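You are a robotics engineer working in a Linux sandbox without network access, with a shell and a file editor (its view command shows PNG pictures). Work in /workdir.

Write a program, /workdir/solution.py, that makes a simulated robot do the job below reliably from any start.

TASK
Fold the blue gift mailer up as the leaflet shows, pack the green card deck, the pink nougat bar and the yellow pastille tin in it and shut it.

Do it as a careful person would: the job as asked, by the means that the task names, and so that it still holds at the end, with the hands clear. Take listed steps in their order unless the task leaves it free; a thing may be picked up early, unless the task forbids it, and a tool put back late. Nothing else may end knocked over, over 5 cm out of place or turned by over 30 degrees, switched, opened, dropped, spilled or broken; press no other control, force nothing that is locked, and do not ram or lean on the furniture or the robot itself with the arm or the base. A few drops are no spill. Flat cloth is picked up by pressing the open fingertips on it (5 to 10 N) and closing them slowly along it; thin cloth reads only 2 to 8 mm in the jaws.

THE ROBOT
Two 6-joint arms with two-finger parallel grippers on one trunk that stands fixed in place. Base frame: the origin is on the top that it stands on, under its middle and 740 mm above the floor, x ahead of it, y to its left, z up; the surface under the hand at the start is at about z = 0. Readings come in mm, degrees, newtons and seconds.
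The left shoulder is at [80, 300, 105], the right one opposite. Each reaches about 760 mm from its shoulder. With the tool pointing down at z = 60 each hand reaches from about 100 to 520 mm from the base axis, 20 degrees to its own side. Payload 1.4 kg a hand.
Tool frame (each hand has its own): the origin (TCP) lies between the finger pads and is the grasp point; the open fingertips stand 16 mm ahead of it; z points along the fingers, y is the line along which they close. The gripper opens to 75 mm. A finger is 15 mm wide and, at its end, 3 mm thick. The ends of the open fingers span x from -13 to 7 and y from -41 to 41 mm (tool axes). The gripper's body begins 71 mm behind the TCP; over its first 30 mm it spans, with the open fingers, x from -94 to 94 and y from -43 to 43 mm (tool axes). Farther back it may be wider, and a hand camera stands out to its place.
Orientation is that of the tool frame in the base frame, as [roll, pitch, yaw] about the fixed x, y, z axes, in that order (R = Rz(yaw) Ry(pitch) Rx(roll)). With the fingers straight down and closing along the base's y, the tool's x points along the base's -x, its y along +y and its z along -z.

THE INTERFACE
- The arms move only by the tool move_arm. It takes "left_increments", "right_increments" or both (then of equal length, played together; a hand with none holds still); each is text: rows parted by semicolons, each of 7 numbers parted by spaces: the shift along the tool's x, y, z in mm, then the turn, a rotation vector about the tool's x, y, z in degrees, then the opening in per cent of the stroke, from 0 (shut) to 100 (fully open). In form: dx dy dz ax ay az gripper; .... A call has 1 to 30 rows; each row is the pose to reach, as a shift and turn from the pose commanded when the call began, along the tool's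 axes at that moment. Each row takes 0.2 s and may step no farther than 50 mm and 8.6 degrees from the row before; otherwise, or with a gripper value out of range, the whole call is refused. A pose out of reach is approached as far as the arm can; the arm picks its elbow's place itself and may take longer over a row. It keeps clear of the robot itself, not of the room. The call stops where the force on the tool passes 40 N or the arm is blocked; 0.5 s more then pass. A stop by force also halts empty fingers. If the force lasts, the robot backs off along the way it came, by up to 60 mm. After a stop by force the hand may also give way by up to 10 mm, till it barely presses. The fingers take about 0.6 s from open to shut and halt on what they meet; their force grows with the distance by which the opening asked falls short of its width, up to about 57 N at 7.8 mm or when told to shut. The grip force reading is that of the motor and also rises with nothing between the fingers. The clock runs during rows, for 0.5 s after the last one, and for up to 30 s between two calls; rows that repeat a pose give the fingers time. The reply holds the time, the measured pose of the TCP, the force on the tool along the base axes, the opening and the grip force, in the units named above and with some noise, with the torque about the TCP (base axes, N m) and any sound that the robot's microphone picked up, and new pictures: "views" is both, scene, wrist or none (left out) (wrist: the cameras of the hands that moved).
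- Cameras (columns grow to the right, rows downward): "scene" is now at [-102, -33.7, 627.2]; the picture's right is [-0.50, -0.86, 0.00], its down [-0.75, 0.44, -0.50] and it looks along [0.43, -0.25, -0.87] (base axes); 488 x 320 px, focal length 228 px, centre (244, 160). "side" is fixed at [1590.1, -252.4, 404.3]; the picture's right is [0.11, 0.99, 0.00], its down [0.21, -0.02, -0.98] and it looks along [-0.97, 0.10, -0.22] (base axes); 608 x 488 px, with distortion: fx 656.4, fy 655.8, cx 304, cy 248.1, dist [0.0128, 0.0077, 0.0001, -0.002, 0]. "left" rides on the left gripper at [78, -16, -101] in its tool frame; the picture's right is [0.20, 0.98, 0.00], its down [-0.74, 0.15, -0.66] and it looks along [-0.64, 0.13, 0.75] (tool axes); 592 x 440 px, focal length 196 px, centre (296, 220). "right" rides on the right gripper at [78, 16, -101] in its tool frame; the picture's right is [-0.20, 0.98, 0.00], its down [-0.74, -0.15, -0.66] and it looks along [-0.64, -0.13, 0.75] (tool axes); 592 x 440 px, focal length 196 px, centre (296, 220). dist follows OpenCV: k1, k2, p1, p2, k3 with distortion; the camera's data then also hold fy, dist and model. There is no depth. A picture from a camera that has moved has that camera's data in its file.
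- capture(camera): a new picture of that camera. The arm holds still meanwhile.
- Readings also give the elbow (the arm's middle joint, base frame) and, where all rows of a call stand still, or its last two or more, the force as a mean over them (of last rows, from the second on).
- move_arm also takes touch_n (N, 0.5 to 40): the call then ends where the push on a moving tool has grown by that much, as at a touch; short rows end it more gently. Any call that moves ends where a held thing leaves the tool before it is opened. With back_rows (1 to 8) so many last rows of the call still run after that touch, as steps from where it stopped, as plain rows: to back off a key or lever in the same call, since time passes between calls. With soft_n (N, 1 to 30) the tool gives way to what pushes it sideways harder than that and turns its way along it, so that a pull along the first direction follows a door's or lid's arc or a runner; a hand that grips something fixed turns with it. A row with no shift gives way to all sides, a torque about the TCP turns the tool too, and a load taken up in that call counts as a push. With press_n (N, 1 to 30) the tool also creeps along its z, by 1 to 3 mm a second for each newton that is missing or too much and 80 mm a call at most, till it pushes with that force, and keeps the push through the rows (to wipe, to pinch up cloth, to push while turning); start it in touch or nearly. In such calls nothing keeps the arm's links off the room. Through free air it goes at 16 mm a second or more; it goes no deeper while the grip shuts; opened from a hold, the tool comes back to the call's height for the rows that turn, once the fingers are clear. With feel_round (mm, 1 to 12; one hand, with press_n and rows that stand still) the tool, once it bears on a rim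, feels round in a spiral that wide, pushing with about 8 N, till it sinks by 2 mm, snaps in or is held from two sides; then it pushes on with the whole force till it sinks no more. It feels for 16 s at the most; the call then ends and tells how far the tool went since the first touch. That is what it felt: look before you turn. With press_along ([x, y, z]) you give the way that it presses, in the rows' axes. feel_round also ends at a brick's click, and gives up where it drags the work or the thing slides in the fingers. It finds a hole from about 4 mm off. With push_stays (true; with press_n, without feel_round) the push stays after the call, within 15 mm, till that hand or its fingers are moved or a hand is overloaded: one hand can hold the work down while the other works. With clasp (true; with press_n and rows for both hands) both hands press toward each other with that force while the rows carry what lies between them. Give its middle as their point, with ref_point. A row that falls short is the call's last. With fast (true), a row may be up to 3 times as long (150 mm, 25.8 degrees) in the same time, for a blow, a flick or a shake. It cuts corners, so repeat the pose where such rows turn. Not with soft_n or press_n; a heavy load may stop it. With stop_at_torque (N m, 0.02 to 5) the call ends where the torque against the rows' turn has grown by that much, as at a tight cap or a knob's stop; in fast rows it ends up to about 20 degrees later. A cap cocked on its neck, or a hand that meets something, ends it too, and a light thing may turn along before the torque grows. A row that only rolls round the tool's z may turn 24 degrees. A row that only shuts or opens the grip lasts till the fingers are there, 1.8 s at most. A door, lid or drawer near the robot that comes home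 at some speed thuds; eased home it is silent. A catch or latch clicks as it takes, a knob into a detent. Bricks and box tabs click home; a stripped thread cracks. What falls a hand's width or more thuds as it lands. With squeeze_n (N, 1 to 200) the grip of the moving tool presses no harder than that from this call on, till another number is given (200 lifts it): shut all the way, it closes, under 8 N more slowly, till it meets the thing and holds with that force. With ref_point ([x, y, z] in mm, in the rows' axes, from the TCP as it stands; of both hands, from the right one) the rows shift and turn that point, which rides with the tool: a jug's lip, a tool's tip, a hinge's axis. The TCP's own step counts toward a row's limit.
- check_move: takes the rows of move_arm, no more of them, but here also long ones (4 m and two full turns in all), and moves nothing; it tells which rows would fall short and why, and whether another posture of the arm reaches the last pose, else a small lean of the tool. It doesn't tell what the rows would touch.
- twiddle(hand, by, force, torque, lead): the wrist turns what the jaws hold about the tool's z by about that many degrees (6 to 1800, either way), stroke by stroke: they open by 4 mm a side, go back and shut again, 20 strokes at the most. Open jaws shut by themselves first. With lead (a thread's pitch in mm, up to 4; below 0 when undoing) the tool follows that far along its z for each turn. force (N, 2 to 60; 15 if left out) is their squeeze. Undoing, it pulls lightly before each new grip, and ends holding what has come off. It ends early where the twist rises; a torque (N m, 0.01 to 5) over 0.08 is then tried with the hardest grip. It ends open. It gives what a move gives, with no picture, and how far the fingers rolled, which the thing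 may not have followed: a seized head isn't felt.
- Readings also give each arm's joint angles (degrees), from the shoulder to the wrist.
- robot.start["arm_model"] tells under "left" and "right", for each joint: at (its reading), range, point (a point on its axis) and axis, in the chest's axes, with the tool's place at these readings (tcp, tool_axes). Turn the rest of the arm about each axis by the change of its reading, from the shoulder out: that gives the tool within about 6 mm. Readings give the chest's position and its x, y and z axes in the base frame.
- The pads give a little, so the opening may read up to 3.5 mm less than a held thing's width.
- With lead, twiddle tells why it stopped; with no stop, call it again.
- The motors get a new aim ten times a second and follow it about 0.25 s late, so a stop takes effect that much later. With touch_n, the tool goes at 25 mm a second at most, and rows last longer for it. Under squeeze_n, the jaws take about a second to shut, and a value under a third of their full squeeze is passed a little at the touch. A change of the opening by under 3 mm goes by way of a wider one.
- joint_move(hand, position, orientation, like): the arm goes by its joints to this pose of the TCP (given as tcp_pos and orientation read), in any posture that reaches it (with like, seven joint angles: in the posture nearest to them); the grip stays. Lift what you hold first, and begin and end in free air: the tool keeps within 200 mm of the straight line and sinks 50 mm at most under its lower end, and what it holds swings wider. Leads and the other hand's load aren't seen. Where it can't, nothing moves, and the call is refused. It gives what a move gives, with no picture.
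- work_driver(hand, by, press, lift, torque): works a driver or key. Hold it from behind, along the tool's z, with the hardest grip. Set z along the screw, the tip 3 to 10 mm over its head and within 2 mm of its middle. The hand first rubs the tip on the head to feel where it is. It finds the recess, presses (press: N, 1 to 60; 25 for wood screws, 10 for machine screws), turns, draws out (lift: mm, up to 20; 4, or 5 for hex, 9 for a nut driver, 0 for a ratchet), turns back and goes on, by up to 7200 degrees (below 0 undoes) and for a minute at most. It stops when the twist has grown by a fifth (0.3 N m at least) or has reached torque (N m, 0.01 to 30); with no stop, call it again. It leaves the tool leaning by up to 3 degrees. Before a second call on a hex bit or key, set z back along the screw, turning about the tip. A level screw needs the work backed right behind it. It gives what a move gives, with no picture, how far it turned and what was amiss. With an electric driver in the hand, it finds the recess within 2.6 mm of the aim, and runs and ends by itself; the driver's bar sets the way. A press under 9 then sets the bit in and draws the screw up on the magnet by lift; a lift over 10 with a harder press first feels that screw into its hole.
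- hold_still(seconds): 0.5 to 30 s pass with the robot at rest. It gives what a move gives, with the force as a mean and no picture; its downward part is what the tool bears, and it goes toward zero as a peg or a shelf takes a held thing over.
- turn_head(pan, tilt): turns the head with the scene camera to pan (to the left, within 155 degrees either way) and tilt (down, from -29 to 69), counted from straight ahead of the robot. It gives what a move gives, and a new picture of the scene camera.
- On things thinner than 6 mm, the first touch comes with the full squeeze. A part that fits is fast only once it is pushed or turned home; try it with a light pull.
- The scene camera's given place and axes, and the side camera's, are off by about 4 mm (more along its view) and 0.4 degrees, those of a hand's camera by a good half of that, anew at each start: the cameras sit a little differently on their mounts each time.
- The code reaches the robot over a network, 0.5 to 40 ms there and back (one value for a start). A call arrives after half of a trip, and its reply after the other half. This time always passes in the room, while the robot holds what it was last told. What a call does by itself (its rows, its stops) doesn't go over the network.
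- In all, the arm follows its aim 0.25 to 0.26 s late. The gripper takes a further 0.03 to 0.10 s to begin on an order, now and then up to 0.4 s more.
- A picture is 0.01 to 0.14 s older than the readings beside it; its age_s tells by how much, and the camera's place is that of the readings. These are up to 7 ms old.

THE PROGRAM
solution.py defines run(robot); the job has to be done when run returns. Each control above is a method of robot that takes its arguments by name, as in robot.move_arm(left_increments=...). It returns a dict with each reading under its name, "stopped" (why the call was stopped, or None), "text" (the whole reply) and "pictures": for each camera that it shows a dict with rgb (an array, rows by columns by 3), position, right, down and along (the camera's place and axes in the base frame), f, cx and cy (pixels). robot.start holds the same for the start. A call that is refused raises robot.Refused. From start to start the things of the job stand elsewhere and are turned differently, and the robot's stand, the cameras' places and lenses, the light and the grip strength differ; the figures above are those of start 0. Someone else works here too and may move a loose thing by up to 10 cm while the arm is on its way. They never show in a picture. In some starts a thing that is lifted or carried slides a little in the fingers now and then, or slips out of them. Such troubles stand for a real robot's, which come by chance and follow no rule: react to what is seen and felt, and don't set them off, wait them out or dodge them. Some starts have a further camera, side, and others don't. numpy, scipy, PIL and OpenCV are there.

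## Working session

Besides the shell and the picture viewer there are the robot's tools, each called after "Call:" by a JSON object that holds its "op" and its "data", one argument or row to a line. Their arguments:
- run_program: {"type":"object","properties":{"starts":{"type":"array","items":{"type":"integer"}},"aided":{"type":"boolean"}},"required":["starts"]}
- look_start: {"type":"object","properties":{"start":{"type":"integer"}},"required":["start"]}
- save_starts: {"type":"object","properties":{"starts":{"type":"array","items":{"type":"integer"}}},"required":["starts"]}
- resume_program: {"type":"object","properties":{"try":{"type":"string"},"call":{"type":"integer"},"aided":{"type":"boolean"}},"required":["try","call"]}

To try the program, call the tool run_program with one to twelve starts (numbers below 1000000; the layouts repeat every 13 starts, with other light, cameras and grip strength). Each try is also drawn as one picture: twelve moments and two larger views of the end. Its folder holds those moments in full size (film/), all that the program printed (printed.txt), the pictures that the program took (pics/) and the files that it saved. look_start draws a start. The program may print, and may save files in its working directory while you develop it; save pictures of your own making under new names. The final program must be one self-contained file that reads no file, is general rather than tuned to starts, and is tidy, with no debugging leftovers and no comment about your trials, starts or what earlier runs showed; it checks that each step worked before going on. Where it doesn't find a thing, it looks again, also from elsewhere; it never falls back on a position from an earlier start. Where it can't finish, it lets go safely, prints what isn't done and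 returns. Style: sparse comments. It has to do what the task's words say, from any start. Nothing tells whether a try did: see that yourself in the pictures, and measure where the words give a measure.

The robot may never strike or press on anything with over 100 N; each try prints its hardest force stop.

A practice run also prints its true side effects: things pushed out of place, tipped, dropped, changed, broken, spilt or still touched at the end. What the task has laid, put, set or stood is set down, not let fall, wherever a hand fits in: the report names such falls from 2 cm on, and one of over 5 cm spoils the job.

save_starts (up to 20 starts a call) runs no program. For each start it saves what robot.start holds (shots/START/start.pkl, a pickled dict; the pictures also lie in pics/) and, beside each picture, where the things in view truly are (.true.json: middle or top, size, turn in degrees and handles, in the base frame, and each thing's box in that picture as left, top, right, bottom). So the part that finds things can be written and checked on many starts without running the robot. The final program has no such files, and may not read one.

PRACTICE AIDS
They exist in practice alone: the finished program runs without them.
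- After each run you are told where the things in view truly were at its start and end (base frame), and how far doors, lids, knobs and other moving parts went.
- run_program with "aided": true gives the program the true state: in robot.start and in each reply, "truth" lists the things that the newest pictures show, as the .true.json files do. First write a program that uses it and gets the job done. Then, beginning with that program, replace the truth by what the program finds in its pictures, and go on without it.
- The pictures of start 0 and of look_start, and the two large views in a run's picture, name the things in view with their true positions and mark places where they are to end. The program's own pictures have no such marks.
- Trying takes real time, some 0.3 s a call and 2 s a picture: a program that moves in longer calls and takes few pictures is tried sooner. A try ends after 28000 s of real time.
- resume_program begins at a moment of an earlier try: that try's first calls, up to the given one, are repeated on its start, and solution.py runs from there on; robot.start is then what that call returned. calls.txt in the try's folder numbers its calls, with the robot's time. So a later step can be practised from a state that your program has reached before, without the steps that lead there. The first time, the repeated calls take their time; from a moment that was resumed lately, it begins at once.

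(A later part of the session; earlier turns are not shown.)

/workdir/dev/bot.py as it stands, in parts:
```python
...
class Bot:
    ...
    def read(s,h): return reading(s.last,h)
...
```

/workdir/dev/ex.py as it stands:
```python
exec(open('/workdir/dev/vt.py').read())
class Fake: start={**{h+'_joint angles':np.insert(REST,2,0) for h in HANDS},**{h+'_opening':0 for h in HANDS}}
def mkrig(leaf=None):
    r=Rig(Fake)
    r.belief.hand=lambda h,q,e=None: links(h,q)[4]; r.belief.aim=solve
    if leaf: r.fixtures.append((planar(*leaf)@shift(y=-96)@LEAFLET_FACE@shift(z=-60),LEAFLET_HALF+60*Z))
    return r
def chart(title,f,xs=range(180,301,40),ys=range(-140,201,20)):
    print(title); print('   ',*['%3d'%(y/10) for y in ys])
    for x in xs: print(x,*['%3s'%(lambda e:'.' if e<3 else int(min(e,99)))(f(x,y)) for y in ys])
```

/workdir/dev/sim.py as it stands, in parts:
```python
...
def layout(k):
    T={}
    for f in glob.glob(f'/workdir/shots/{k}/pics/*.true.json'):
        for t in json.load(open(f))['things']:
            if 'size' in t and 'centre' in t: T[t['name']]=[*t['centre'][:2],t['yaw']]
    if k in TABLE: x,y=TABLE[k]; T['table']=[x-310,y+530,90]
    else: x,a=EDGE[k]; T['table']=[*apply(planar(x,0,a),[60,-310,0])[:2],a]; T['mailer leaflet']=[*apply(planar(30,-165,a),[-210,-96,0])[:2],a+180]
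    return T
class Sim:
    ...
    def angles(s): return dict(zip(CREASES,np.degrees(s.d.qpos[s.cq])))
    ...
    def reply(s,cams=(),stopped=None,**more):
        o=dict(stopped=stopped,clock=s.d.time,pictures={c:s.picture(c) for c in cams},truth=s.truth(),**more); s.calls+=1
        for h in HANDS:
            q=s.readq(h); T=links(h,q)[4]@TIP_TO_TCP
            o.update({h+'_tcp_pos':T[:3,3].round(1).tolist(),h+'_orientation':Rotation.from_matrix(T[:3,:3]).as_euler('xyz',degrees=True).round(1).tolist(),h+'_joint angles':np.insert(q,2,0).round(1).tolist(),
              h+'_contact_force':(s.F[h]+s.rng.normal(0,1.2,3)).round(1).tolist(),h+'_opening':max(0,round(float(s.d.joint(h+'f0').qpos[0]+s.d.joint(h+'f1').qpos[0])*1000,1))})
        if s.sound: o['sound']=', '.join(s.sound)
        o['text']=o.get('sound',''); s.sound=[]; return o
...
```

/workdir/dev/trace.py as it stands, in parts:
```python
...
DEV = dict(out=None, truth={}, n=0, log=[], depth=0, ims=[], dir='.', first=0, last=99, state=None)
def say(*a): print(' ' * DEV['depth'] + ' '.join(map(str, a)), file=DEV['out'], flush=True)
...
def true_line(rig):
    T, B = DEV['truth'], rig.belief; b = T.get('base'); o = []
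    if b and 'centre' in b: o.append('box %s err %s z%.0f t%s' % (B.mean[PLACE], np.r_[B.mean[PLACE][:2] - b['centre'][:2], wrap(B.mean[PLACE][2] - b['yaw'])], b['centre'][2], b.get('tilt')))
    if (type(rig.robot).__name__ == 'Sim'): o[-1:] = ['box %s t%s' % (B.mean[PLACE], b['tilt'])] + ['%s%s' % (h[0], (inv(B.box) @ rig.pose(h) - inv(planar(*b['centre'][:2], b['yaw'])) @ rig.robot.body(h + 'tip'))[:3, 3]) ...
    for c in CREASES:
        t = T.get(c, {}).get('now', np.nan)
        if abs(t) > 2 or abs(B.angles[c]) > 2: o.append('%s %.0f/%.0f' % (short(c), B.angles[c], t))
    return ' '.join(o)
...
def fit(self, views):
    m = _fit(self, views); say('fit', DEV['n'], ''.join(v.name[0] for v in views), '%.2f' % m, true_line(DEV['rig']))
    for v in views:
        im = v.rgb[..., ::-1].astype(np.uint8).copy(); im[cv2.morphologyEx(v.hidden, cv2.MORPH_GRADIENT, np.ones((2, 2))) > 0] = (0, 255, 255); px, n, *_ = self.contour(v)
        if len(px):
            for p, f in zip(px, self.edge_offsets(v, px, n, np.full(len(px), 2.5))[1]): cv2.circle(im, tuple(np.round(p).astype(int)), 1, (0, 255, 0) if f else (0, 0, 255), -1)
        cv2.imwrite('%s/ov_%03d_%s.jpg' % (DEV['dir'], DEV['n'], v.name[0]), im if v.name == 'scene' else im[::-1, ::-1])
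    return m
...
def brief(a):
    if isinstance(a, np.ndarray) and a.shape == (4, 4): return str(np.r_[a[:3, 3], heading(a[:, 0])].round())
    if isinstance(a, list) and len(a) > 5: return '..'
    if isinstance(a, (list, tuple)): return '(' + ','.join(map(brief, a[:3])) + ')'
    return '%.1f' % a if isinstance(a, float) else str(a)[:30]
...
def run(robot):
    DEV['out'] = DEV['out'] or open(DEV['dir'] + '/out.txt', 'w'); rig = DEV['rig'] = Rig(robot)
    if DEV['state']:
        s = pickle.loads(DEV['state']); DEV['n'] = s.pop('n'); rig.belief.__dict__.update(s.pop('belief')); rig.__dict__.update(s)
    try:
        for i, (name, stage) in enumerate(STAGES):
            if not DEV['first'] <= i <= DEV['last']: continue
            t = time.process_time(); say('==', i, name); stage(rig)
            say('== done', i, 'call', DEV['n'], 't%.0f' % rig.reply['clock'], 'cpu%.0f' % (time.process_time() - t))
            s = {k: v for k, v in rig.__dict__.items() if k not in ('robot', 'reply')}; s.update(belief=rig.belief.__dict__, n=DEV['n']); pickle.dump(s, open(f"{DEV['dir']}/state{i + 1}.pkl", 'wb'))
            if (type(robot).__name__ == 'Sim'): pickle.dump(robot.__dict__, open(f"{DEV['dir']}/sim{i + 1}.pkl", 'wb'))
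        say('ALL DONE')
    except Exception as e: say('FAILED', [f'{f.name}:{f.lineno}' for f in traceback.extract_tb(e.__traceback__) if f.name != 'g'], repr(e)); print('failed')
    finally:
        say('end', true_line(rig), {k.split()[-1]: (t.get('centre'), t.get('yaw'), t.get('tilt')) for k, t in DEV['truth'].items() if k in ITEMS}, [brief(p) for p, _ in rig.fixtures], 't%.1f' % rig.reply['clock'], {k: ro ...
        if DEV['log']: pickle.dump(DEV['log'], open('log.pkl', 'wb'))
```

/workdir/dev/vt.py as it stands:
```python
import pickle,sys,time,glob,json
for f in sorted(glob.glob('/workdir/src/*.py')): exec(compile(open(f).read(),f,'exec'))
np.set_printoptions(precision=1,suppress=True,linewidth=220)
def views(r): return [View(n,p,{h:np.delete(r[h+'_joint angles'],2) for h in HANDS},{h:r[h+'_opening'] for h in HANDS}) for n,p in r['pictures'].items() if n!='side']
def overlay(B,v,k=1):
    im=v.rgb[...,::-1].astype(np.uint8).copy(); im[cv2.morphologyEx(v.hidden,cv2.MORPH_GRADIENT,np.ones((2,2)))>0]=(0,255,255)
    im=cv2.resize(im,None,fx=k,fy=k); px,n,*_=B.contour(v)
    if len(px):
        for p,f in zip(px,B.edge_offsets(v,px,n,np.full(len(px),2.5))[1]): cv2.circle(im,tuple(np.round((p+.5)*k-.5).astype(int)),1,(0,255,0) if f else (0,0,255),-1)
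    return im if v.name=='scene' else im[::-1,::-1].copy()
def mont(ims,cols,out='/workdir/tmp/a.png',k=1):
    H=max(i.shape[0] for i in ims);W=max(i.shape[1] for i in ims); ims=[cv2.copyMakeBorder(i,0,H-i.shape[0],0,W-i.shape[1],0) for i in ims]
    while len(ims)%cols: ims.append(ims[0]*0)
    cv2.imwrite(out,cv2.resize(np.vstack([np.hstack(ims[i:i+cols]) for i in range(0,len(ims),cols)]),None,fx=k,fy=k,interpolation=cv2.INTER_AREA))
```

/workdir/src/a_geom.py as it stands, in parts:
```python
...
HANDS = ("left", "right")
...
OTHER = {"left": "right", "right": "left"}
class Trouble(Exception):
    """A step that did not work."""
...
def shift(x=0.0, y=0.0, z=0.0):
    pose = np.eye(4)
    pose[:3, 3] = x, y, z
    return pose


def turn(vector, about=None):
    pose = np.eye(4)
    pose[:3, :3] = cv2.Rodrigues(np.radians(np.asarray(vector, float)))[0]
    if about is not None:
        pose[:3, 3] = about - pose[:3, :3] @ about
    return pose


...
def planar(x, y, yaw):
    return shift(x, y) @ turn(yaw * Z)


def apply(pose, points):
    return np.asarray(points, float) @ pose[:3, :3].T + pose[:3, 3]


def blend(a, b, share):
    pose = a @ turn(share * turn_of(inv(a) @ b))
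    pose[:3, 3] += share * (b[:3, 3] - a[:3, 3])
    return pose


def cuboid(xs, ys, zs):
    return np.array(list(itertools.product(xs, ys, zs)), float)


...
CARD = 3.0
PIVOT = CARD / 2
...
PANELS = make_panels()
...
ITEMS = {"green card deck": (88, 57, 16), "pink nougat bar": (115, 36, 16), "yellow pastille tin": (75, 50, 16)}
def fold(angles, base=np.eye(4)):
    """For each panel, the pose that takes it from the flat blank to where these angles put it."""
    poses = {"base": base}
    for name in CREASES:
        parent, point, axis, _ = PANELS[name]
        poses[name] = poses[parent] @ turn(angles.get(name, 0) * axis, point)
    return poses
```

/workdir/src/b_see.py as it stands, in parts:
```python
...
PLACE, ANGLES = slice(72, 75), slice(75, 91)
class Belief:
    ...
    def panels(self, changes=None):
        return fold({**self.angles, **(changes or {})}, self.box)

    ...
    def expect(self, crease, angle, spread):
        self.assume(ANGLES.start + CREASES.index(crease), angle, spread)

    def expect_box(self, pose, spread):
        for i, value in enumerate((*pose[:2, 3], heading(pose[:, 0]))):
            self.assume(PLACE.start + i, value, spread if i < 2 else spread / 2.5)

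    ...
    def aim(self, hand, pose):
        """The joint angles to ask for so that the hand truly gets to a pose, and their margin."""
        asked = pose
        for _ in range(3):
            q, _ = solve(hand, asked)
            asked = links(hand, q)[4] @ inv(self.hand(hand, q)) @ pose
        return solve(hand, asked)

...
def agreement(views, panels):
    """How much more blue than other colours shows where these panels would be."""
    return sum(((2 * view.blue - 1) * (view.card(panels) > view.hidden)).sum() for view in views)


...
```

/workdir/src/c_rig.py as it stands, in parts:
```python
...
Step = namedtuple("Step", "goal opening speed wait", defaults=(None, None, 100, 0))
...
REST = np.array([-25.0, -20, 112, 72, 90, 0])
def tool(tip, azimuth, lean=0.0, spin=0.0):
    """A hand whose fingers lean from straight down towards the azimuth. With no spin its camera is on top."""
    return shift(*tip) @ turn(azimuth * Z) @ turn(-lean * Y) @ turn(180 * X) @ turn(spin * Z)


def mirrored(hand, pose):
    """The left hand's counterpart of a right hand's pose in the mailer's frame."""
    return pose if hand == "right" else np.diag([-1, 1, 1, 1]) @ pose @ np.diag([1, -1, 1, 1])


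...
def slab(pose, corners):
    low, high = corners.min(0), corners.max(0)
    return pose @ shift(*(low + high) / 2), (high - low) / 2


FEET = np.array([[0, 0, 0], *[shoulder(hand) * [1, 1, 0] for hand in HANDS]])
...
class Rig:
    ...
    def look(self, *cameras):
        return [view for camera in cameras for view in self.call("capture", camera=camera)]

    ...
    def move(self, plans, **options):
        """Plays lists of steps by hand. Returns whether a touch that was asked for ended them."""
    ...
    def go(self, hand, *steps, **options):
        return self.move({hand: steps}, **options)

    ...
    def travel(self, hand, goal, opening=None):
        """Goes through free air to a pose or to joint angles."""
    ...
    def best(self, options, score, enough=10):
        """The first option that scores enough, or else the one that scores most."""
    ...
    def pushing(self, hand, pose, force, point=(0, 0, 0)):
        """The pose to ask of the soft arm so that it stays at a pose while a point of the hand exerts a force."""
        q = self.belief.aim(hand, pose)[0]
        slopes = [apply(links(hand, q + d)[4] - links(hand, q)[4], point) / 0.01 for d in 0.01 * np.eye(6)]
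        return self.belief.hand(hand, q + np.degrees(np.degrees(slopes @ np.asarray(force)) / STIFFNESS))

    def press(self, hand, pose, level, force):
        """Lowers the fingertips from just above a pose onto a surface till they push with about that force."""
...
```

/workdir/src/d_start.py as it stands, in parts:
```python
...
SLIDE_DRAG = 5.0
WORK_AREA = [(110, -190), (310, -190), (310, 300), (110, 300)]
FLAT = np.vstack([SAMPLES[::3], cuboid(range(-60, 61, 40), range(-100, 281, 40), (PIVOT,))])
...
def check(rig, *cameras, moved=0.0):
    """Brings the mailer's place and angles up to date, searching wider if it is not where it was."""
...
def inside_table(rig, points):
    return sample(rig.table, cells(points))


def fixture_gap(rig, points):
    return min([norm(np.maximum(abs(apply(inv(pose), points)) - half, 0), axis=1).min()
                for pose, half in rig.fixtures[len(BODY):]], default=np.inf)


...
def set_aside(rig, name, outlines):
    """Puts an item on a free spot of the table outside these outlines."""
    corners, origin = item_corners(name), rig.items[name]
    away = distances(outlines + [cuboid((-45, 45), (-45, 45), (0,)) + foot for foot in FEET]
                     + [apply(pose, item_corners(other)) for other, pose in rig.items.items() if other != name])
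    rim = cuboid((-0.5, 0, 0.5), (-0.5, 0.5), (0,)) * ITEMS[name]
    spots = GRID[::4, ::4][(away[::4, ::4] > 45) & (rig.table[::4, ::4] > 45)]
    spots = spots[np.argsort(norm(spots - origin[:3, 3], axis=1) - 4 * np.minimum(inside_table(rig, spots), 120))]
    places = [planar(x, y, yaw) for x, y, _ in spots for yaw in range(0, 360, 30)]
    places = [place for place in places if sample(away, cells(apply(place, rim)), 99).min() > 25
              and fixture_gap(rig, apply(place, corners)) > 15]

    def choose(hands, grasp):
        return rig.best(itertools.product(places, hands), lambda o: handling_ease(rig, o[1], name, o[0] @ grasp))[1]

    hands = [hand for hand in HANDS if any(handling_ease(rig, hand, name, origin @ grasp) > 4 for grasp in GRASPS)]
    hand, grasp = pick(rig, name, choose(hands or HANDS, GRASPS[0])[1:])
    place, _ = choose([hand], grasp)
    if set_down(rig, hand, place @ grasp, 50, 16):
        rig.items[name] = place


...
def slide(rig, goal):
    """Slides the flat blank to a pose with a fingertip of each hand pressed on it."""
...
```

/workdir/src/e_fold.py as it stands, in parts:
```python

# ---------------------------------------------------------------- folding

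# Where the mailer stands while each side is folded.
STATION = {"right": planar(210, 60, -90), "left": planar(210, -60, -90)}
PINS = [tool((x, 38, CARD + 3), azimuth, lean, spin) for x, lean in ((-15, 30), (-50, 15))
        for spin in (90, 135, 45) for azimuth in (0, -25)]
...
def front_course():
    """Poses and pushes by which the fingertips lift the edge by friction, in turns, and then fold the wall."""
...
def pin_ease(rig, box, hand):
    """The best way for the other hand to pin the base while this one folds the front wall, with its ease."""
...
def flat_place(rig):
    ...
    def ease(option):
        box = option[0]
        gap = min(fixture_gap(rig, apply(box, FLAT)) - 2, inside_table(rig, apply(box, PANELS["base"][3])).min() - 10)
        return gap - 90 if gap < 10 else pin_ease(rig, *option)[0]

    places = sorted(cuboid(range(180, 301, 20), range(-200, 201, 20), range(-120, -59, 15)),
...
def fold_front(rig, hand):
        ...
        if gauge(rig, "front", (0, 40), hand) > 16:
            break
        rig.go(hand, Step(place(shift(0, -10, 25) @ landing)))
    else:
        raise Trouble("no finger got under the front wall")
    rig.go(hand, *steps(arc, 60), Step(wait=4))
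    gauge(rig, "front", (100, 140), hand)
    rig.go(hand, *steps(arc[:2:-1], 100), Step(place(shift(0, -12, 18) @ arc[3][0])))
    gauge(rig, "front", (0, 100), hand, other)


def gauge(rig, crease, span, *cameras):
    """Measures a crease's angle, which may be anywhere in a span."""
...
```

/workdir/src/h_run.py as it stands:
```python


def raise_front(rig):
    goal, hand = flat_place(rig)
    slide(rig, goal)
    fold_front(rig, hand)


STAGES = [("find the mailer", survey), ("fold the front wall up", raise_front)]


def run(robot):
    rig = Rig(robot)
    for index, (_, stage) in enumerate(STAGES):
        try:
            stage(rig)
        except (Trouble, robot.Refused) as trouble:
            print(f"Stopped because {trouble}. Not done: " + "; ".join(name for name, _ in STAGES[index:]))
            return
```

```bash
cd /workdir && python - <<'EOF'
import re
s=open('src/e_fold.py').read()
s=s.replace('''# Where the mailer stands while each side is folded.
STATION = {"right": planar(210, 60, -90), "left": planar(210, -60, -90)}
''','').replace("# ---------------------------------------------------------------- folding","# ---------------------------------------------------------------- front and back wall")
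s=s.replace('''        gap = min(fixture_gap(rig, apply(box, FLAT)) - 2, inside_table(rig, apply(box, PANELS["base"][3])).min() - 10)
        return gap - 90 if gap < 10 else pin_ease(rig, *option)[0]
''','''        borne = np.vstack([PANELS["base"][3], TUCK_CORNER])
        gap = min(fixture_gap(rig, apply(box, FLAT)) - 2, inside_table(rig, apply(box, borne)).min() - 10)
        return gap - 90 if gap < 10 else min(pin_ease(rig, *option)[0], tilt_ease(rig, box, 76)[0])
''')
s+='''

TUCK_CORNER = np.array([56, 297.5, 0])
TILT = turn(-15 * X, TUCK_CORNER) @ turn(7 * Y, TUCK_CORNER)
FRONT_GRIPS = [tool((x, -54, 52), 180, lean, spin) for x, lean in ((45, 20), (45, 40), (30, 0), (-30, -10))
               for spin in (180, 0)]
LID_GRIP = tool((62, 205, PIVOT), 225, 90, -90)
LID_OPENING = 32
BEND_PLACE = planar(218, -10, -86)


def tilt_ease(rig, box, front):
    """The right hand's best grip on the front wall for tilting the blank, with its ease."""
    clearance = rig.room("right", 30, rig.fixtures, REST)
    swing = turn((90 - front) * X, PANELS["front"][1])
    return rig.best([swing @ grip for grip in FRONT_GRIPS], lambda grip: rig.ease(
        "right", [box @ move @ grip for move in (np.eye(4), shift(z=40), TILT)], clearance), 20)


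def under_lid(back):
    """The open left hand with the side edge of the lid's flap resting on one finger."""
    pose = tool((80, 240, 0), 180 + np.interp(back, (0, 75), (-5, 10)), np.interp(back, (0, 75), (58, 52)), -90)
    return fold({"back": back})["lid"] @ mirrored("left", pose @ shift(0, LID_OPENING / 2, 18))


def raise_back(rig):
    """Gets the left hand under the lid, raises the back wall by it and bends it well past upright."""
    belief = rig.belief
    rig.travel("left", belief.box @ shift(-45, 0, 25) @ under_lid(0), LID_OPENING)
    _, grip = tilt_ease(rig, belief.box, belief.angles["front"])
    rig.travel("right", belief.box @ shift(z=40) @ grip, 30)
    check(rig, *HANDS, moved=1)
    box = belief.box
    rig.go("right", Step(box @ shift(z=40) @ grip), Step(box @ grip), Step(opening=0, wait=0.6),
           Step(box @ TILT @ grip), squeeze_n=30)
    rig.go("left", Step(box @ shift(-35, 0, 16) @ under_lid(0)), Step(box @ shift(z=16) @ under_lid(0), speed=60))
    rig.go("right", Step(box @ grip, speed=80), Step(opening=30, wait=0.4), Step(box @ shift(z=40) @ grip))

    way = [(blend(box, BEND_PLACE, share), 75) for share in np.linspace(0, 1, 6)]
    rooms = [rig.room("right", 50, rig.fixtures, belief.aim("left", place @ under_lid(75))[0], floor=-20)
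             for place, _ in way]
    _, pin = rig.best([tool((35, -8, CARD), 180, lean, spin) for lean in (20, 0, 30) for spin in (180, 0)],
                      lambda pin: min(rig.ease("right", [shift(z=z) @ place @ pin for z in (0, 80)], room)
                                      for (place, _), room in zip(way, rooms)), 20)
    rig.travel("right", box @ shift(z=25) @ pin, 50)
    rig.go("right", Step(box @ shift(z=6) @ pin))
    rig.press("right", box @ pin, CARD, 12)
    rig.go("left", *[Step(box @ under_lid(back)) for back in range(15, 76, 10)])
    pull = (BEND_PLACE - box)[:3, 3]
    pull *= SLIDE_DRAG / (norm(pull) + 5)
    rig.move({"left": [Step(place @ under_lid(back), speed=70) for place, back in way],
              "right": [Step(rig.pushing("right", place @ pin, pull - 10 * Z), speed=70) for place, _ in way]
              + [Step(rig.pushing("right", BEND_PLACE @ pin, -10 * Z))]})
    belief.expect_box(BEND_PLACE, 10)
    belief.expect("back", 72, 5)
    belief.expect("lid", 3, 2)
    check(rig, "scene", *HANDS)
    box = belief.box
    rig.go("left", Step(box @ under_lid(85)), Step(fold({"back": 88}, box)["lid"] @ mirrored("left", LID_GRIP), 10, 60),
           Step(opening=0, wait=0.6), squeeze_n=40)
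    holding = lambda place, back: rig.pushing("left", fold({"back": back}, place)["lid"] @ mirrored("left", LID_GRIP), -8 * Z)
    rig.go("left", Step(holding(box, 88)))
    rig.go("right", Step(box @ shift(z=85) @ pin))
    belief.expect("back", 88, 3)
    rig.travel("right", REST)
    rig.go("left", *[Step(holding(BEND_PLACE, back)) for back in (88, 100, 110, 120, 130, 137)], Step(wait=4),
           *[Step(holding(BEND_PLACE, back)) for back in (125, 110, 100, 90)])
    belief.expect_box(BEND_PLACE, 5)
    belief.expect("back", 90, 4)
    belief.expect("lid", 0, 3)
    check(rig, "scene", "left")
'''
s=s.replace('''    gauge(rig, "front", (0, 100), hand, other)
''','''    gauge(rig, "front", (0, 100), hand, other)
    rig.go(other, Step(shift(z=30) @ place(pin)))
    rig.travel(other, REST)
''')
open('src/e_fold.py','w').write(s)
s=open('src/h_run.py').read()
s=s.replace('raise_front)]','raise_front),\n          ("fold the back wall up", raise_back)]')
open('src/h_run.py','w').write(s)
s=open('src/d_start.py').read()
s=s.replace('''    spots = spots[np.argsort(''','''    spots = spots[norm(spots - FEET[1:, None], axis=2).min(0) > 170]
    spots = spots[np.argsort(''').replace("WORK_AREA = [(110, -190), (310, -190), (310, 300), (110, 300)]","WORK_AREA = [(120, -150), (170, -255), (290, -255), (310, 0), (280, 305), (150, 305), (120, 200)]")
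open('src/d_start.py','w').write(s)
EOF
(time ./rs 3) 2>&1 | grep real & (./rs 11); wait; cut -c1-200 tmp/s3/out.txt | tail -32; grep -v '^ *fit' tmp/s11/out.txt | cut -c1-250 | tail -20
```

```text
failed
real	0m37.506s
   hits {'Rfin-tin': 14}
 fit 39 lr 0.98 box [ 181.8   51.7 -111.7] t0 l[-0.2  1.3  0.5] r[-1.5  0.4  1.1]
 fit 50 slr 0.99 box [ 221.2  115.9 -104.7] t0 r[-1.6  0.5 -0.1]
  hits {'Lfin-left inner': 29, 'Rfin-right wing': 27}
> fold_front right call 50 t93
 fit 54 ls 0.99 box [ 221.2  116.  -104.7] t0 l[-0.3  1.5 -0.3]
 fit 59 r 1.00 box [ 221.4  115.2 -104.5] t0 l[ 0.7  2.3 -0.2] r[ 0.8 -1.3  0. ]
 > gauge front (0,40) right call 63 t114
  fit 64 r 1.00 box [ 223.3  114.8 -104. ] t0 l[ 0.7  2.3 -0.2] r[ 0.3 -1.2 -1.7] F 29/29
 < gauge 28.9
   hits {'Lfin-base': 47, 'Rfin-table': 10, 'Rfin-front': 11}
 > gauge front (100,140) right call 66 t122
  fit 67 r 1.00 box [ 225.3  112.2 -103.7] t0 l[ 1.2  3.  -0. ] r[ 0.7 -1.7 -1.1] F 123/133 lfe -0/-3 rfe -0/-2
 < gauge 123.4
   hits {'Lfin-base': 38, 'Rfin-front': 11}
 > gauge front (0,100) right left call 68 t125
  fit 70 rl 0.99 box [ 225.5  111.1 -103.6] t0 l[ 0.1  2.  -0. ] r[ 0.1 -1.8 -1.5] F 73/73
 < gauge 72.6
   hits {'Lfin-base': 37, 'Rfin-front': 10}
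  hits {'Lfin-base': 25}
== done 1 call 72 t128 cpu17
== 2 fold the back wall up
fit 76 lr 0.99 box [ 227.2  113.5 -103.4] t0 l[-1.1  1.1  0. ] r[-3.7 -2.6 -0.6] F 73/73
fit 88 slr 0.50 box [231.4   3.1 -97.2] t0 l[ 4.2 -4.2  6.3] r[-4.4 -8.4 -1. ] F 73/72 B 67/30 L 4/-0
fit 88 s 0.91 box [235.4   6.7 -99.2] t0 l[ 2.1 -9.7  0.9] r[-0.6 -8.9 -0.9] F 73/72 B 70/30 L 3/-0
fit 88 slr 0.56 box [234.1   5.2 -99.3] t0 l[-0.1 -7.8  2. ] r[-3.5 -7.  -0.9] F 73/72 B 69/30 L 3/-0
fit 96 sl 0.23 box [223.3  -5.  -89.5] t0 l[-0.9 10.9  1.6] F 73/73 B 89/30
fit 96 s 0.64 box [233.3   3.3 -99.4] t0 l[ 0.7 -8.1  1.4] F 73/73 B 88/30
fit 96 sl 0.57 box [230.    5.8 -99.5] t0 l[ 2.9 -2.1  1. ] F 73/73 B 83/30
== done 2 call 96 t179 cpu9
ALL DONE
end box [230.    5.8 -99.5] t0 l[ 2.9 -2.1  1. ] F 73/73 B 83/30 {'deck': ([442.9, 368.5, 8.0], 59.7, 0), 'bar': ([229.0, -412.0, 8.0], 85.0, 0), 'tin': ([37.3, -471.1, 8.0], -0.4, 0)} ['[-77.   0. 30
> flat_place call 24 t47
< flat_place ([200. 160.   0. -75.],left)
> slide [200. 160.   0. -75.] call 24 t47
 > pick pink nougat bar (left) call 24 t47
 < pick (left,[0. 0. 4. 0.])
   hits {'Lfin-bar': 3}
 > set_down left [  20. -130.    4.  150.] 50 16 call 27 t55
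 < set_down True
   hits {'Lfin-bar': 6}
 > pick yellow pastille tin (right) call 30 t62
 < pick (right,[   0.    0.    4. -180.])
   hits {'Rfin-tin': 5}
 > set_down right [ 240. -310.    4. -180.] 50 16 call 34 t75
 < set_down True
   hits {'Rfin-tin': 23}
  hits {'Lfin-tuck': 29, 'Rfin-right front ear': 31}
> fold_front left call 64 t116
 !! 78 {'left hand out of reach, approached as far as the arm can': 'row 18 q [117.  -32.1 152.9  60.2 106.3 -55.8] gap -8'}
FAILED ['run:65', 'raise_front:6', 'fold_front:78', 'go:147', 'move:143'] Trouble('a move ended early: out of reach')
end box [206.9 165.4 -76.6] t0 l[-1.7  1.4 -1.7] r[ 1.2  2.5 -0.9] F -0/19 {'deck': ([435.0, 529.0, 8.0], 139.0, 0), 'bar': ([20.1, -131.6, 8.1], -30.4, 0), 'tin': ([240.9, -311.5, 8.0], -0.0, 0)} ['[-77.   0. 302.   0.]', '[ 0.  0. 25.  0.]', '[ 60.
```

```bash
cd /workdir && rm -f tmp/a.png; ./film 3 138 160 12 "(-350,620,260)" "(-30,150,50)" 420
```

```text
(no output)
```

View /workdir/tmp/a.png

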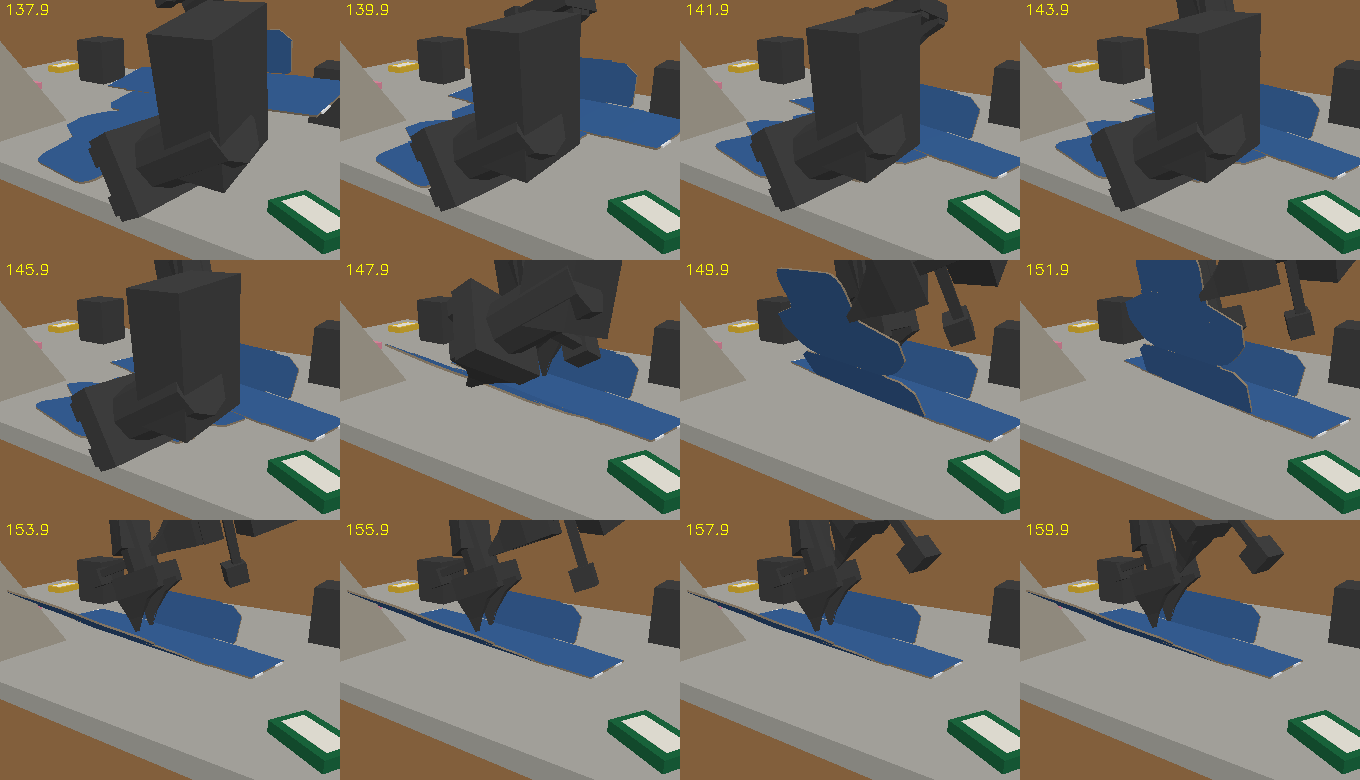

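```bash
cd /workdir && cat > tmp/q.py <<'EOF'
exec(open('/workdir/dev/ex.py').read())
import sys; sys.path.insert(0,'dev'); import sim
r=mkrig(sim.layout(11)['mailer leaflet'])
for yaw in(-75,-90,-105):
  for x in(180,210,240,270):
    o=[]
    for y in range(140,261,20):
        b=planar(x,y,yaw); o.append('%3d %3d %3d|'%(fixture_gap(r,apply(b,FLAT)),pin_ease(r,b,'right')[0],tilt_ease(r,b,76)[0]))
    print(yaw,x,*o)
EOF
python tmp/q.py
```

```text
-75 180   3 -82  46|  17 -49  46|  35 -88  46|  40 -48  44|  41 -20  29|  41   7  45|  41 -37  44|
-75 210   0 -64  46|   8 -40  46|  10 -67  45|  11 -34  36|  11   3  21|  11   3  45|  12 -37  45|
-75 240   0 -34  46|   0 -32  43|   0 -26  40|   0 -25  26|   0 -23  45|   0 -23  45|   0 -40  45|
-75 270   0 -37  40|   0 -35  37|   0 -33  29|   0 -32  45|   0 -30  45|   0 -36  45|   0 -47  45|
-90 180   0 -85  46|   0 -45  45|   0   4  45|  13   6  39|  33 -38  20|  53 -39  32|  73 -53  17|
-90 210   0 -66  46|   0 -32  46|   0  10  46|  13  11  40|  33 -26  20|  53 -40  39|  71 -51  20|
-90 240   0 -50  46|   0   5  46|   0  23  46|  14  14  33|  34 -21  45|  40 -40  43|  41 -50  26|
-90 270   0   6  46|   0  17  46|   0  20  38|   9  11  24|  10 -29  45|  11 -40  45|  12 -50  45|
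-105 180   0   4   8|   0 -33  10|   0 -46  19|   0 -42  10|   0 -61  15|   7 -80   5|  27 -99 -13|
-105 210   0   9  36|   0 -26  37|   0 -46  30|   0 -39  21|   0 -58  24|   8 -77  10|  28 -96  -1|
-105 240   0  12  46|   0 -22  46|   0 -45  37|   0 -39  20|   0 -57  31|   8 -76  14|  28 -95   6|
-105 270   0  13  46|   0 -20  46|   0 -44  37|   0 -39  20|   0 -58  45|   9 -77  35|  29 -96  27|
```

```bash
cd /workdir && cat > tmp/q.py <<'EOF'
exec(open('/workdir/dev/ex.py').read())
import sys; sys.path.insert(0,'dev'); import sim
r=mkrig(sim.layout(11)['mailer leaflet'])
landing,walk,arc=front_course()
for hand,b in(('left',planar(200,160,-75)),('left',planar(207,165,-76.6)),('right',planar(240,220,-90))):
    print([int(r.ease(hand,[b@mirrored(hand,p)])) for p,_ in walk+arc])
opts=[(x,az,lean,spin) for x,lean in((-15,30),(-50,15),(20,45),(-75,0)) for spin in(90,135,45,0,180) for az in(0,-25,25,-50)]
PINS[:]=[tool((x,38,CARD+3),az,lean,spin) for x,az,lean,spin in opts]
for b in((240,200,-90),(240,220,-90),(220,220,-85),(240,240,-90)):
    e,p=pin_ease(r,planar(*b),'right'); print(b,int(e),[o for o,q in zip(opts,PINS) if q is p])
EOF
python tmp/q.py; grep -A8 'fold_front' tmp/s11/out.txt | cut -c1-150
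```

```text
[55, 40, 35, 57, 57, 48, 29, 28, 33, 27, 22, 18, 14, 13, 11, 10, 11, 12, 12]
[34, 19, 13, 40, 51, 25, 6, 7, 7, 2, 0, -2, -3, -2, 0, 2, 6, 10, 13]
[16, 38, 45, 17, -1, 50, 46, 40, 29, 24, 19, 14, 10, 5, 2, 0, -2, -1, 1]
(240, 200, -90) 14 [(-15, 0, 30, 90)]
(240, 220, -90) -21 [(-15, 0, 30, 90)]
(220, 220, -85) 10 [(-15, 0, 30, 90)]
(240, 240, -90) -40 [(-15, 0, 30, 90)]
> fold_front left call 64 t116
 fit 68 rs 0.99 box [206.3 164.5 -76.3] t0 r[ 0.3  2.  -0.1]
 fit 73 l 0.99 box [206.3 165.2 -76.5] t0 l[-0.5 -2.2  0. ] r[-0.   0.6 -0.8]
 !! 78 {'left hand out of reach, approached as far as the arm can': 'row 18 q [117.  -32.1 152.9  60.2 106.3 -55.8] gap -8'}
FAILED ['run:65', 'raise_front:6', 'fold_front:78', 'go:147', 'move:143'] Trouble('a move ended early: out of reach')
end box [206.9 165.4 -76.6] t0 l[-1.7  1.4 -1.7] r[ 1.2  2.5 -0.9] F -0/19 {'deck': ([435.0, 529.0, 8.0], 139.0, 0), 'bar': ([20.1, -131.6, 8.1], -30.
```

```bash
cd /workdir && cat > src/e_fold.py <<'EOF'


# ---------------------------------------------------------------- the front wall

PINS = [tool((x, 38, CARD + 3), azimuth, lean, spin) for x, lean in ((-15, 30), (-50, 15), (-70, 35))
        for spin in (90, 135, 45) for azimuth in (0, -25)]
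WALKS = list(itertools.product(HANDS, (40, 62, -40)))
WALK_OPENING = 44


def on_front(finger, angle, under, yaw, roll, lean):
    """A right hand with one finger against the front wall, its tip reaching that far under the wall's edge."""
    pose = turn(yaw * Z) @ turn(roll * Y) @ tool((0, 0, 0), 90, lean)
    radius, under = (73, under) if angle + lean < 90 else (73 - under, 0)
    point = apply(fold({"front": angle})["front"], (23 * finger, -54 - radius, 0))
    return shift(*point) @ pose @ shift(-5, -finger * (WALK_OPENING / 2 + 1), under)


# Poses and pushes by which the fingertips lift the wall's edge by friction, in turns, and then fold the wall.
LANDING = shift(y=-4, z=0.5) @ on_front(-1, 0, 0, -4, -2, 0)
WALK = [(on_front(*pace), 8) for pace in (
    (-1, 0, 0.5, -4, -2, 0), (-1, 4, -1, -4, 3.5, 0), (1, 4, 1.8, 4, 3.5, 2), (1, 9, 2.5, 4, -4, 10),
    (-1, 9, 6.5, -4, -5, 10), (-1, 18, 6.5, -4, 8, 12), (1, 18, 13, 8, 8, 12), (1, 26, 12, 10, 4, 10))]
ARC = [(on_front(1, angle, 12, np.interp(angle, (26, 90), (10, 0)), 0, np.interp(angle, (80, 120), (10, 3))),
        np.interp(angle, (26, 70), (7, 2))) for angle in np.linspace(36, 139, 11)]


def walk_ease(rig, box, hand, offset):
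    """The best way for the other hand to pin the base while this one folds the front wall, with its ease."""
    poses = [box @ mirrored(hand, shift(offset) @ pose) for pose, _ in ARC[::-2] + [(shift(z=25) @ LANDING, 0)] + WALK]
    ease = rig.ease(hand, poses, rig.room(hand, WALK_OPENING, rig.fixtures, REST, floor=-20))
    if ease < 0:
        return ease - 20, None
    wall = [slab(fold({"front": 137}, box)["front"], PANELS["front"][3])] + rig.fixtures
    rooms = [rig.room(OTHER[hand], 0, wall, rig.belief.aim(hand, pose)[0], floor=-20) for pose in poses[:7:3]]
    room, pin = rig.best([mirrored(hand, pin) for pin in PINS], lambda pin: rig.ease(
        OTHER[hand], [shift(z=z) @ box @ pin for z in (0, 30)], lambda q: min(room(q) for room in rooms)), 20)
    return min(ease, room), pin


def flat_place(rig):
    """A pose of the blank at which the hands can fold its front and back wall."""
    def ease(box):
        borne = np.vstack([PANELS["base"][3], TUCK_CORNER])
        gap = min(fixture_gap(rig, apply(box, FLAT)), inside_table(rig, apply(box, borne)).min() - 5)
        if gap < 14:
            return gap - 90
        return min(rig.best(WALKS, lambda walk: walk_ease(rig, box, *walk)[0], 20)[0], tilt_ease(rig, box, 76)[0])

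    places = sorted(cuboid(range(180, 321, 20), range(-200, 221, 20), range(-120, -59, 15)),
                    key=lambda place: norm((place - [215, 0, -90]) * [1, 1, 2]))
    return rig.best([planar(*place) for place in places], ease, 20)[1]


def fold_front(rig):
    belief = rig.belief
    _, (hand, offset) = rig.best(WALKS, lambda walk: walk_ease(rig, belief.box, *walk)[0], 20)
    other, pin = OTHER[hand], walk_ease(rig, belief.box, hand, offset)[1]
    if pin is None:
        raise Trouble("the front wall is out of reach")

    def place(pose):
        return belief.box @ mirrored(hand, shift(offset) @ pose)

    def steps(course, speed):
        return [Step(rig.pushing(hand, place(pose), push * belief.box[:3, 1]), speed=speed) for pose, push in course]

    rig.travel(hand, REST)
    rig.travel(other, shift(z=30) @ belief.box @ pin, 0)
    check(rig, other, "scene", moved=1)
    rig.go(other, Step(shift(z=6) @ belief.box @ pin))
    rig.press(other, belief.box @ pin, CARD, 27)
    for _ in range(5):
        rig.travel(hand, place(shift(0, -5, 25) @ LANDING), WALK_OPENING)
        check(rig, hand, moved=1)
        rig.go(hand, Step(shift(z=5) @ place(LANDING), speed=60))
        rig.press(hand, place(LANDING), 0, 0)
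        rig.go(hand, *steps(WALK, 60))
        if gauge(rig, "front", (0, 40), hand) > 16:
            break
        rig.go(hand, Step(place(shift(0, -10, 25) @ LANDING)))
    else:
        raise Trouble("no finger got under the front wall")
    rig.go(hand, *steps(ARC, 60), Step(wait=4), *steps(ARC[:2:-1], 100), Step(place(shift(0, -12, 18) @ ARC[3][0])))
    rig.go(other, Step(shift(z=30) @ belief.box @ pin))
    gauge(rig, "front", (0, 100), hand, other)
    rig.travel(other, REST)
    rig.travel(hand, REST)


def gauge(rig, crease, span, *cameras):
    """Measures a crease's angle, which may be anywhere in a span."""
    belief, views = rig.belief, rig.look(*cameras)
    angle = max(np.arange(span[0], span[1] + 1, 4), key=lambda a: agreement(views, belief.panels({crease: a})))
    belief.expect(crease, angle, 4)
    belief.cov[PLACE, PLACE] += np.diag([4, 4, 0.6])
    belief.fit(views)
    return belief.angles[crease]


def raise_front(rig):
    slide(rig, flat_place(rig))
    fold_front(rig)


# ---------------------------------------------------------------- the back wall

TUCK_CORNER = np.array([56, 297.5, 0])
TILT = turn(-15 * X, TUCK_CORNER) @ turn(7 * Y, TUCK_CORNER)
FRONT_GRIPS = [tool((x, -54, 52), 180, lean, spin) for x, lean in ((45, 20), (45, 40), (30, 0), (-30, -10))
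               for spin in (180, 0)]
BASE_PINS = [tool((35, -8, CARD), 180, lean, spin) for lean in (20, 0, 30) for spin in (180, 0)]
LID_GRIP = tool((62, 205, PIVOT), 225, 90, -90)
LID_OPENING = 34
BEND_PLACE = planar(218, -10, -86)


def tilt_ease(rig, box, front):
    """The right hand's best grip on the front wall for tilting the blank, with its ease."""
    clearance = rig.room("right", 30, rig.fixtures, REST)
    swing = turn((90 - front) * X, PANELS["front"][1])
    return rig.best([swing @ grip for grip in FRONT_GRIPS], lambda grip: rig.ease(
        "right", [box @ move @ grip for move in (np.eye(4), shift(z=40), TILT)], clearance), 20)


def under_lid(back):
    """The open left hand with the side edge of the lid's flap resting on one finger."""
    share = min(1, back / 75)
    pose = tool((80, 240, 0), 175 + 15 * share, 58 - 4 * share, -90) @ shift(0, LID_OPENING / 2, 18 + 14 * share)
    return fold({"back": back})["lid"] @ mirrored("left", pose)


def get_under_lid(rig):
    """Tilts the blank by its front wall so that a finger fits under the lid."""
    belief = rig.belief
    rig.travel("left", belief.box @ shift(-45, 0, 25) @ under_lid(0), LID_OPENING)
    _, grip = tilt_ease(rig, belief.box, belief.angles["front"])
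    rig.travel("right", belief.box @ shift(z=40) @ grip, 30)
    check(rig, *HANDS, moved=1)
    box = belief.box
    rig.go("right", Step(box @ shift(z=40) @ grip), Step(box @ grip), Step(opening=0, wait=0.6),
           Step(box @ TILT @ grip), squeeze_n=30)
    rig.go("left", Step(box @ shift(-35, 0, 16) @ under_lid(0)), Step(box @ shift(z=16) @ under_lid(0), speed=60))
    rig.go("right", Step(box @ grip, speed=80), Step(opening=30, wait=0.4), Step(box @ shift(z=40) @ grip))


def raise_lid(rig):
    """Raises the back wall by the lid while the right hand presses the base and slides it to where the lid is gripped."""
    belief, box = rig.belief, rig.belief.box
    way = (BEND_PLACE - box)[:3, 3]
    places = [shift(*share * way) @ box for share in np.linspace(0, 1, 4)]
    rooms = [rig.room("right", 50, rig.fixtures, belief.aim("left", place @ under_lid(75))[0], floor=-20)
             for place in places]
    _, pin = rig.best(BASE_PINS, lambda pin: min(rig.ease("right", [shift(z=z) @ place @ pin for z in (0, 80)], room)
                                                 for place, room in zip(places, rooms)), 20)
    rig.travel("right", box @ shift(z=25) @ pin, 50)
    rig.go("right", Step(box @ shift(z=6) @ pin))
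    rig.press("right", box @ pin, CARD, 10)
    rig.go("left", *[Step(box @ under_lid(back)) for back in range(15, 76, 10)])
    pull = SLIDE_DRAG * way / (norm(way) + 5) - 8 * Z
    rig.move({"left": [Step(place @ under_lid(75), speed=70) for place in places],
              "right": [Step(rig.pushing("right", place @ pin, pull), speed=70) for place in places]})
    rig.go("right", Step(rig.pushing("right", rig.pose("right"), -10 * Z)))
    belief.expect_box(places[-1], 10)
    belief.expect("lid", 3, 2)
    if gauge(rig, "back", (0, 90), "scene", *HANDS) < 60:
        raise Trouble("the lid slipped off the finger")
    box = belief.box
    rig.go("left", Step(box @ under_lid(85)), Step(fold({"back": 88}, box)["lid"] @ mirrored("left", LID_GRIP), 12, 60),
           Step(opening=0, wait=0.6), squeeze_n=40)
    belief.expect("back", 88, 3)
    belief.expect("lid", 0, 3)
    rig.go("right", Step(shift(z=85) @ rig.pose("right")))
    rig.travel("right", REST)


def by_lid(rig, hand):
    """A function that gives the step by which the hand on the lid sets the mailer's pose and its back wall's angle."""
    grip = inv(rig.belief.panels()["lid"]) @ rig.pose(hand)

    def step(box, back, push=0, speed=80):
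        return Step(rig.pushing(hand, fold({"back": back}, box)["lid"] @ grip, -push * Z), speed=speed)
    return step


def raise_back(rig):
    get_under_lid(rig)
    raise_lid(rig)
    hold = by_lid(rig, "left")
    rig.go("left", hold(rig.belief.box, 80), hold(BEND_PLACE, 80),
           *[hold(BEND_PLACE, back, 7) for back in (88, 100, 110, 120, 130, 138)], Step(wait=4),
           *[hold(BEND_PLACE, back, 3) for back in (125, 110, 100, 90)])
    rig.belief.expect_box(BEND_PLACE, 5)
    rig.belief.expect("back", 90, 4)
    rig.belief.expect("lid", 0, 3)
    check(rig, "scene", "left")
EOF
for s in 3 11; do ./rs $s & done; wait; for s in 3 11; do grep '< flat' tmp/s$s/out.txt; grep -A30 '== 2' tmp/s$s/out.txt | cut -c1-170; done
```

```text
failed
failed
< flat_place [ 220.  120.    0. -105.]
< flat_place [180. 220.   0. -75.]
```

```bash
cd /workdir && for s in 3 11; do tail -7 tmp/s$s/out.txt | cut -c1-170; done
```

```text
 fit 20 r 1.00 box [ 181.4   51.6 -111.7] t0 r[-1.1 -0.5  0.3]
== done 0 call 22 t42 cpu13
== 1 fold the front wall up
> flat_place call 22 t42
< flat_place [ 220.  120.    0. -105.]
FAILED ['run:65', 'raise_front:4'] ValueError('too many values to unpack (expected 2)')
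end box [ 181.4   51.6 -111.7] t0 {'deck': ([422.0, 190.0, 8.0], 55.0, 0), 'bar': ([229.0, -412.0, 8.0], 85.0, 0), 'tin': ([254.0, -214.0, 8.0], 125.0, 0)} ['[-77.   0. 3
 fit 22 r 0.99 box [186.1 200.3 -90.9] t0 r[-1.   0.1 -0.1]
== done 0 call 24 t47 cpu12
== 1 fold the front wall up
> flat_place call 24 t47
< flat_place [180. 220.   0. -75.]
FAILED ['run:65', 'raise_front:4'] ValueError('too many values to unpack (expected 2)')
end box [186.  200.3 -90.9] t0 {'deck': ([435.0, 529.0, 8.0], 139.0, 0), 'bar': ([271.0, -62.0, 8.0], -112.0, 0), 'tin': ([122.0, -116.0, 8.0], 124.0, 0)} ['[-77.   0. 30
```

```bash
cd /workdir && python - <<'EOF'
s=open('src/h_run.py').read()
s="\n\n# ---------------------------------------------------------------- the job\n\n"+s[s.index('STAGES ='):]
open('src/h_run.py','w').write(s)
EOF
for s in 3 11; do ./rs $s 1 & done; wait; for s in 3 11; do grep '< flat' tmp/s$s/out.txt; tail -n 19 tmp/s$s/out.txt | cut -c1-170; done
```

```text
failed
failed
< flat_place [ 220.  120.    0. -105.]
 > gauge front (0,100) right left call 67 t125
  fit 69 rl 0.99 box [ 225.3  116.2 -104. ] t0 l[-0.3  1.8  0.1] r[-0.  -1.2 -1.3] F 73/73
 < gauge 72.9
   hits {'Lfin-base': 41, 'Rfin-front': 14}
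== done 1 call 71 t134 cpu27
== 2 fold the back wall up
> get_under_lid call 71 t134
 fit 75 lr 1.00 box [ 226.4  116.4 -103.7] t0 l[-0.6  1.1  0.3] r[-1.7 -1.9 -0.4] F 73/72
  hits {'Rfin-front': 8, 'Lfin-lid': 2}
> raise_lid call 78 t148
 > gauge back (0,90) scene left right call 85 t162
  fit 88 slr 0.99 box [ 222.1   -1.2 -115.6] t0 l[-0.  -0.6  1.9] r[-2.2 -0.9 -0.6] F 73/72 B 73/73 L 4/4
 < gauge 72.9
   hits {'Lfin-lid': 10, 'Rfin-base': 32, 'Lfin-tuck': 14}
  hits {'Lfin-lid': 11, 'Lfin-tuck': 14, 'Rfin-base': 22, 'Lfin-left wing': 16, 'Lheel-tuck': 9}
> by_lid left call 92 t177
< by_lid <function by_lid.<locals>.step
FAILED ['run:65', 'raise_back:190', 'go:147', 'move:127', 'rows:99', 'straight:121'] Trouble('the left hand cannot reach its place')
end box [ 222.1   -1.2 -115.6] t1 l[ -1.2 -28.3   1.5] F 73/72 B 88/65 L 0/23 {'deck': ([443.0, 368.5, 8.1], 59.7, 0), 'bar': ([229.0, -412.0, 8.0], 85.0, 0), 'tin': ([37
< flat_place [180. 220.   0. -75.]
 > pick yellow pastille tin (right) call 36 t79
 < pick (right,[   0.    0.    4. -180.])
   hits {'Rfin-tin': 5}
 > set_down right [ 240. -310.    4. -180.] 50 16 call 40 t92
 < set_down True
   hits {'Rfin-tin': 23}
 fit 47 lr 0.97 box [185.9 200.3 -90.9] t0 r[-1.4  0.4  1.2]
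 fit 57 slr 0.99 box [183.7 225.9 -76.4] t0 r[-0.9  1.  -0.3]
  hits {'Lfin-left wing': 24, 'Rfin-right inner': 25}
> fold_front call 57 t119
 fit 61 rs 0.99 box [183.6 225.7 -76.4] t0 r[-0.4  1.8  0. ]
 fit 66 l 1.00 box [183.5 226.2 -76.5] t0 l[-0.2 -2.2  0.5] r[-1.2  0.8 -0.4]
 > gauge front (0,40) left call 70 t138
  fit 71 l 1.00 box [185.6 227.7 -76.8] t0 l[-0.5 -2.2 -1.7] r[-1.2  0.9 -0.1] F 28/27
 < gauge 27.7
   hits {'Rfin-base': 46, 'Lfin-table': 14, 'Lfin-front': 13}
 !! 72 {'stopped': 'stopped in row 5 (left hand): force'}
FAILED ['run:65', 'raise_front:103', 'fold_front:84', 'go:147', 'move:143'] Trouble('a move ended early: stopped in row 5 (left hand): force')
end box [185.6 227.7 -76.8] t0 l[ 0.3 -2.3 -1.2] r[-1.4  0.9  0.1] F 28/43 {'deck': ([61.6, 528.2, 8.1], 29.9, 0), 'bar': ([19.8, -131.4, 8.0], -30.3, 0), 'tin': ([240.9,
```

```bash
cd /workdir && tail -n1 tmp/s11/out.txt | rev | cut -c1-160 | rev; rm -f tmp/a.png; ./film 11 136 140 4 "(450,100,300)" "(0,-50,80)" 380
```

```text
bash: rev: command not found
bash: rev: command not found
```

View /workdir/tmp/a.png

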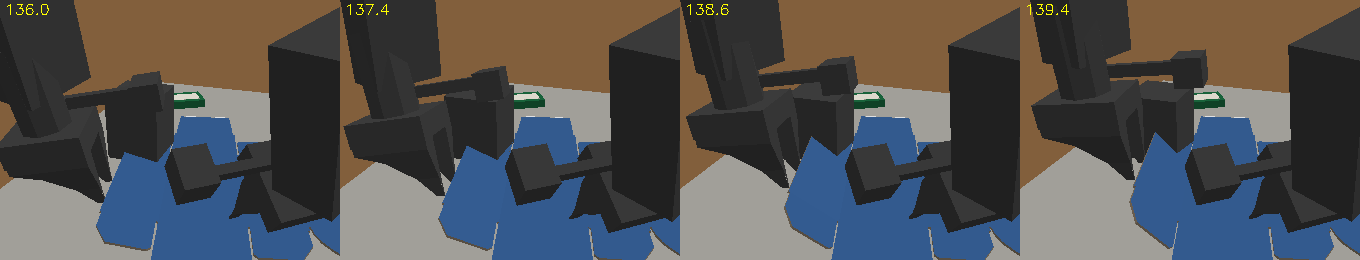

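```bash
cd /workdir && python - <<'EOF'
s=open('dev/trace.py').read()
s=s.replace("""say('end', true_line(rig), {k.split()[-1]: (t.get('centre'), t.get('yaw'), t.get('tilt')) for k, t in DEV['truth'].items() if k in ITEMS}, [brief(p) for p, _ in rig.fixtures], 't%.1f' % rig.reply['clock'], {k: round(v) for k, v in vars(robot).get('hits', {}).items() if v > 1})""","""say('end', 't%.1f' % rig.reply['clock'], {k: round(v) for k, v in vars(robot).get('hits', {}).items() if v > 1}, true_line(rig)); say('items', *[(t.get('centre'), t.get('yaw'), t.get('tilt')) for k, t in DEV['truth'].items() if k in ITEMS])""")
open('dev/trace.py','w').write(s)
print(open('tmp/s11/out.txt').read()[-150:])
EOF
```

```text
]', '[ 60. 300.  70.   0.]', '[  60. -300.   70.    0.]', '[ 472. -173.   90.  -91.]'] t139.5 {'Lfin-front': 57, 'Rfin-base': 46, 'Lupper-front': 42}
```

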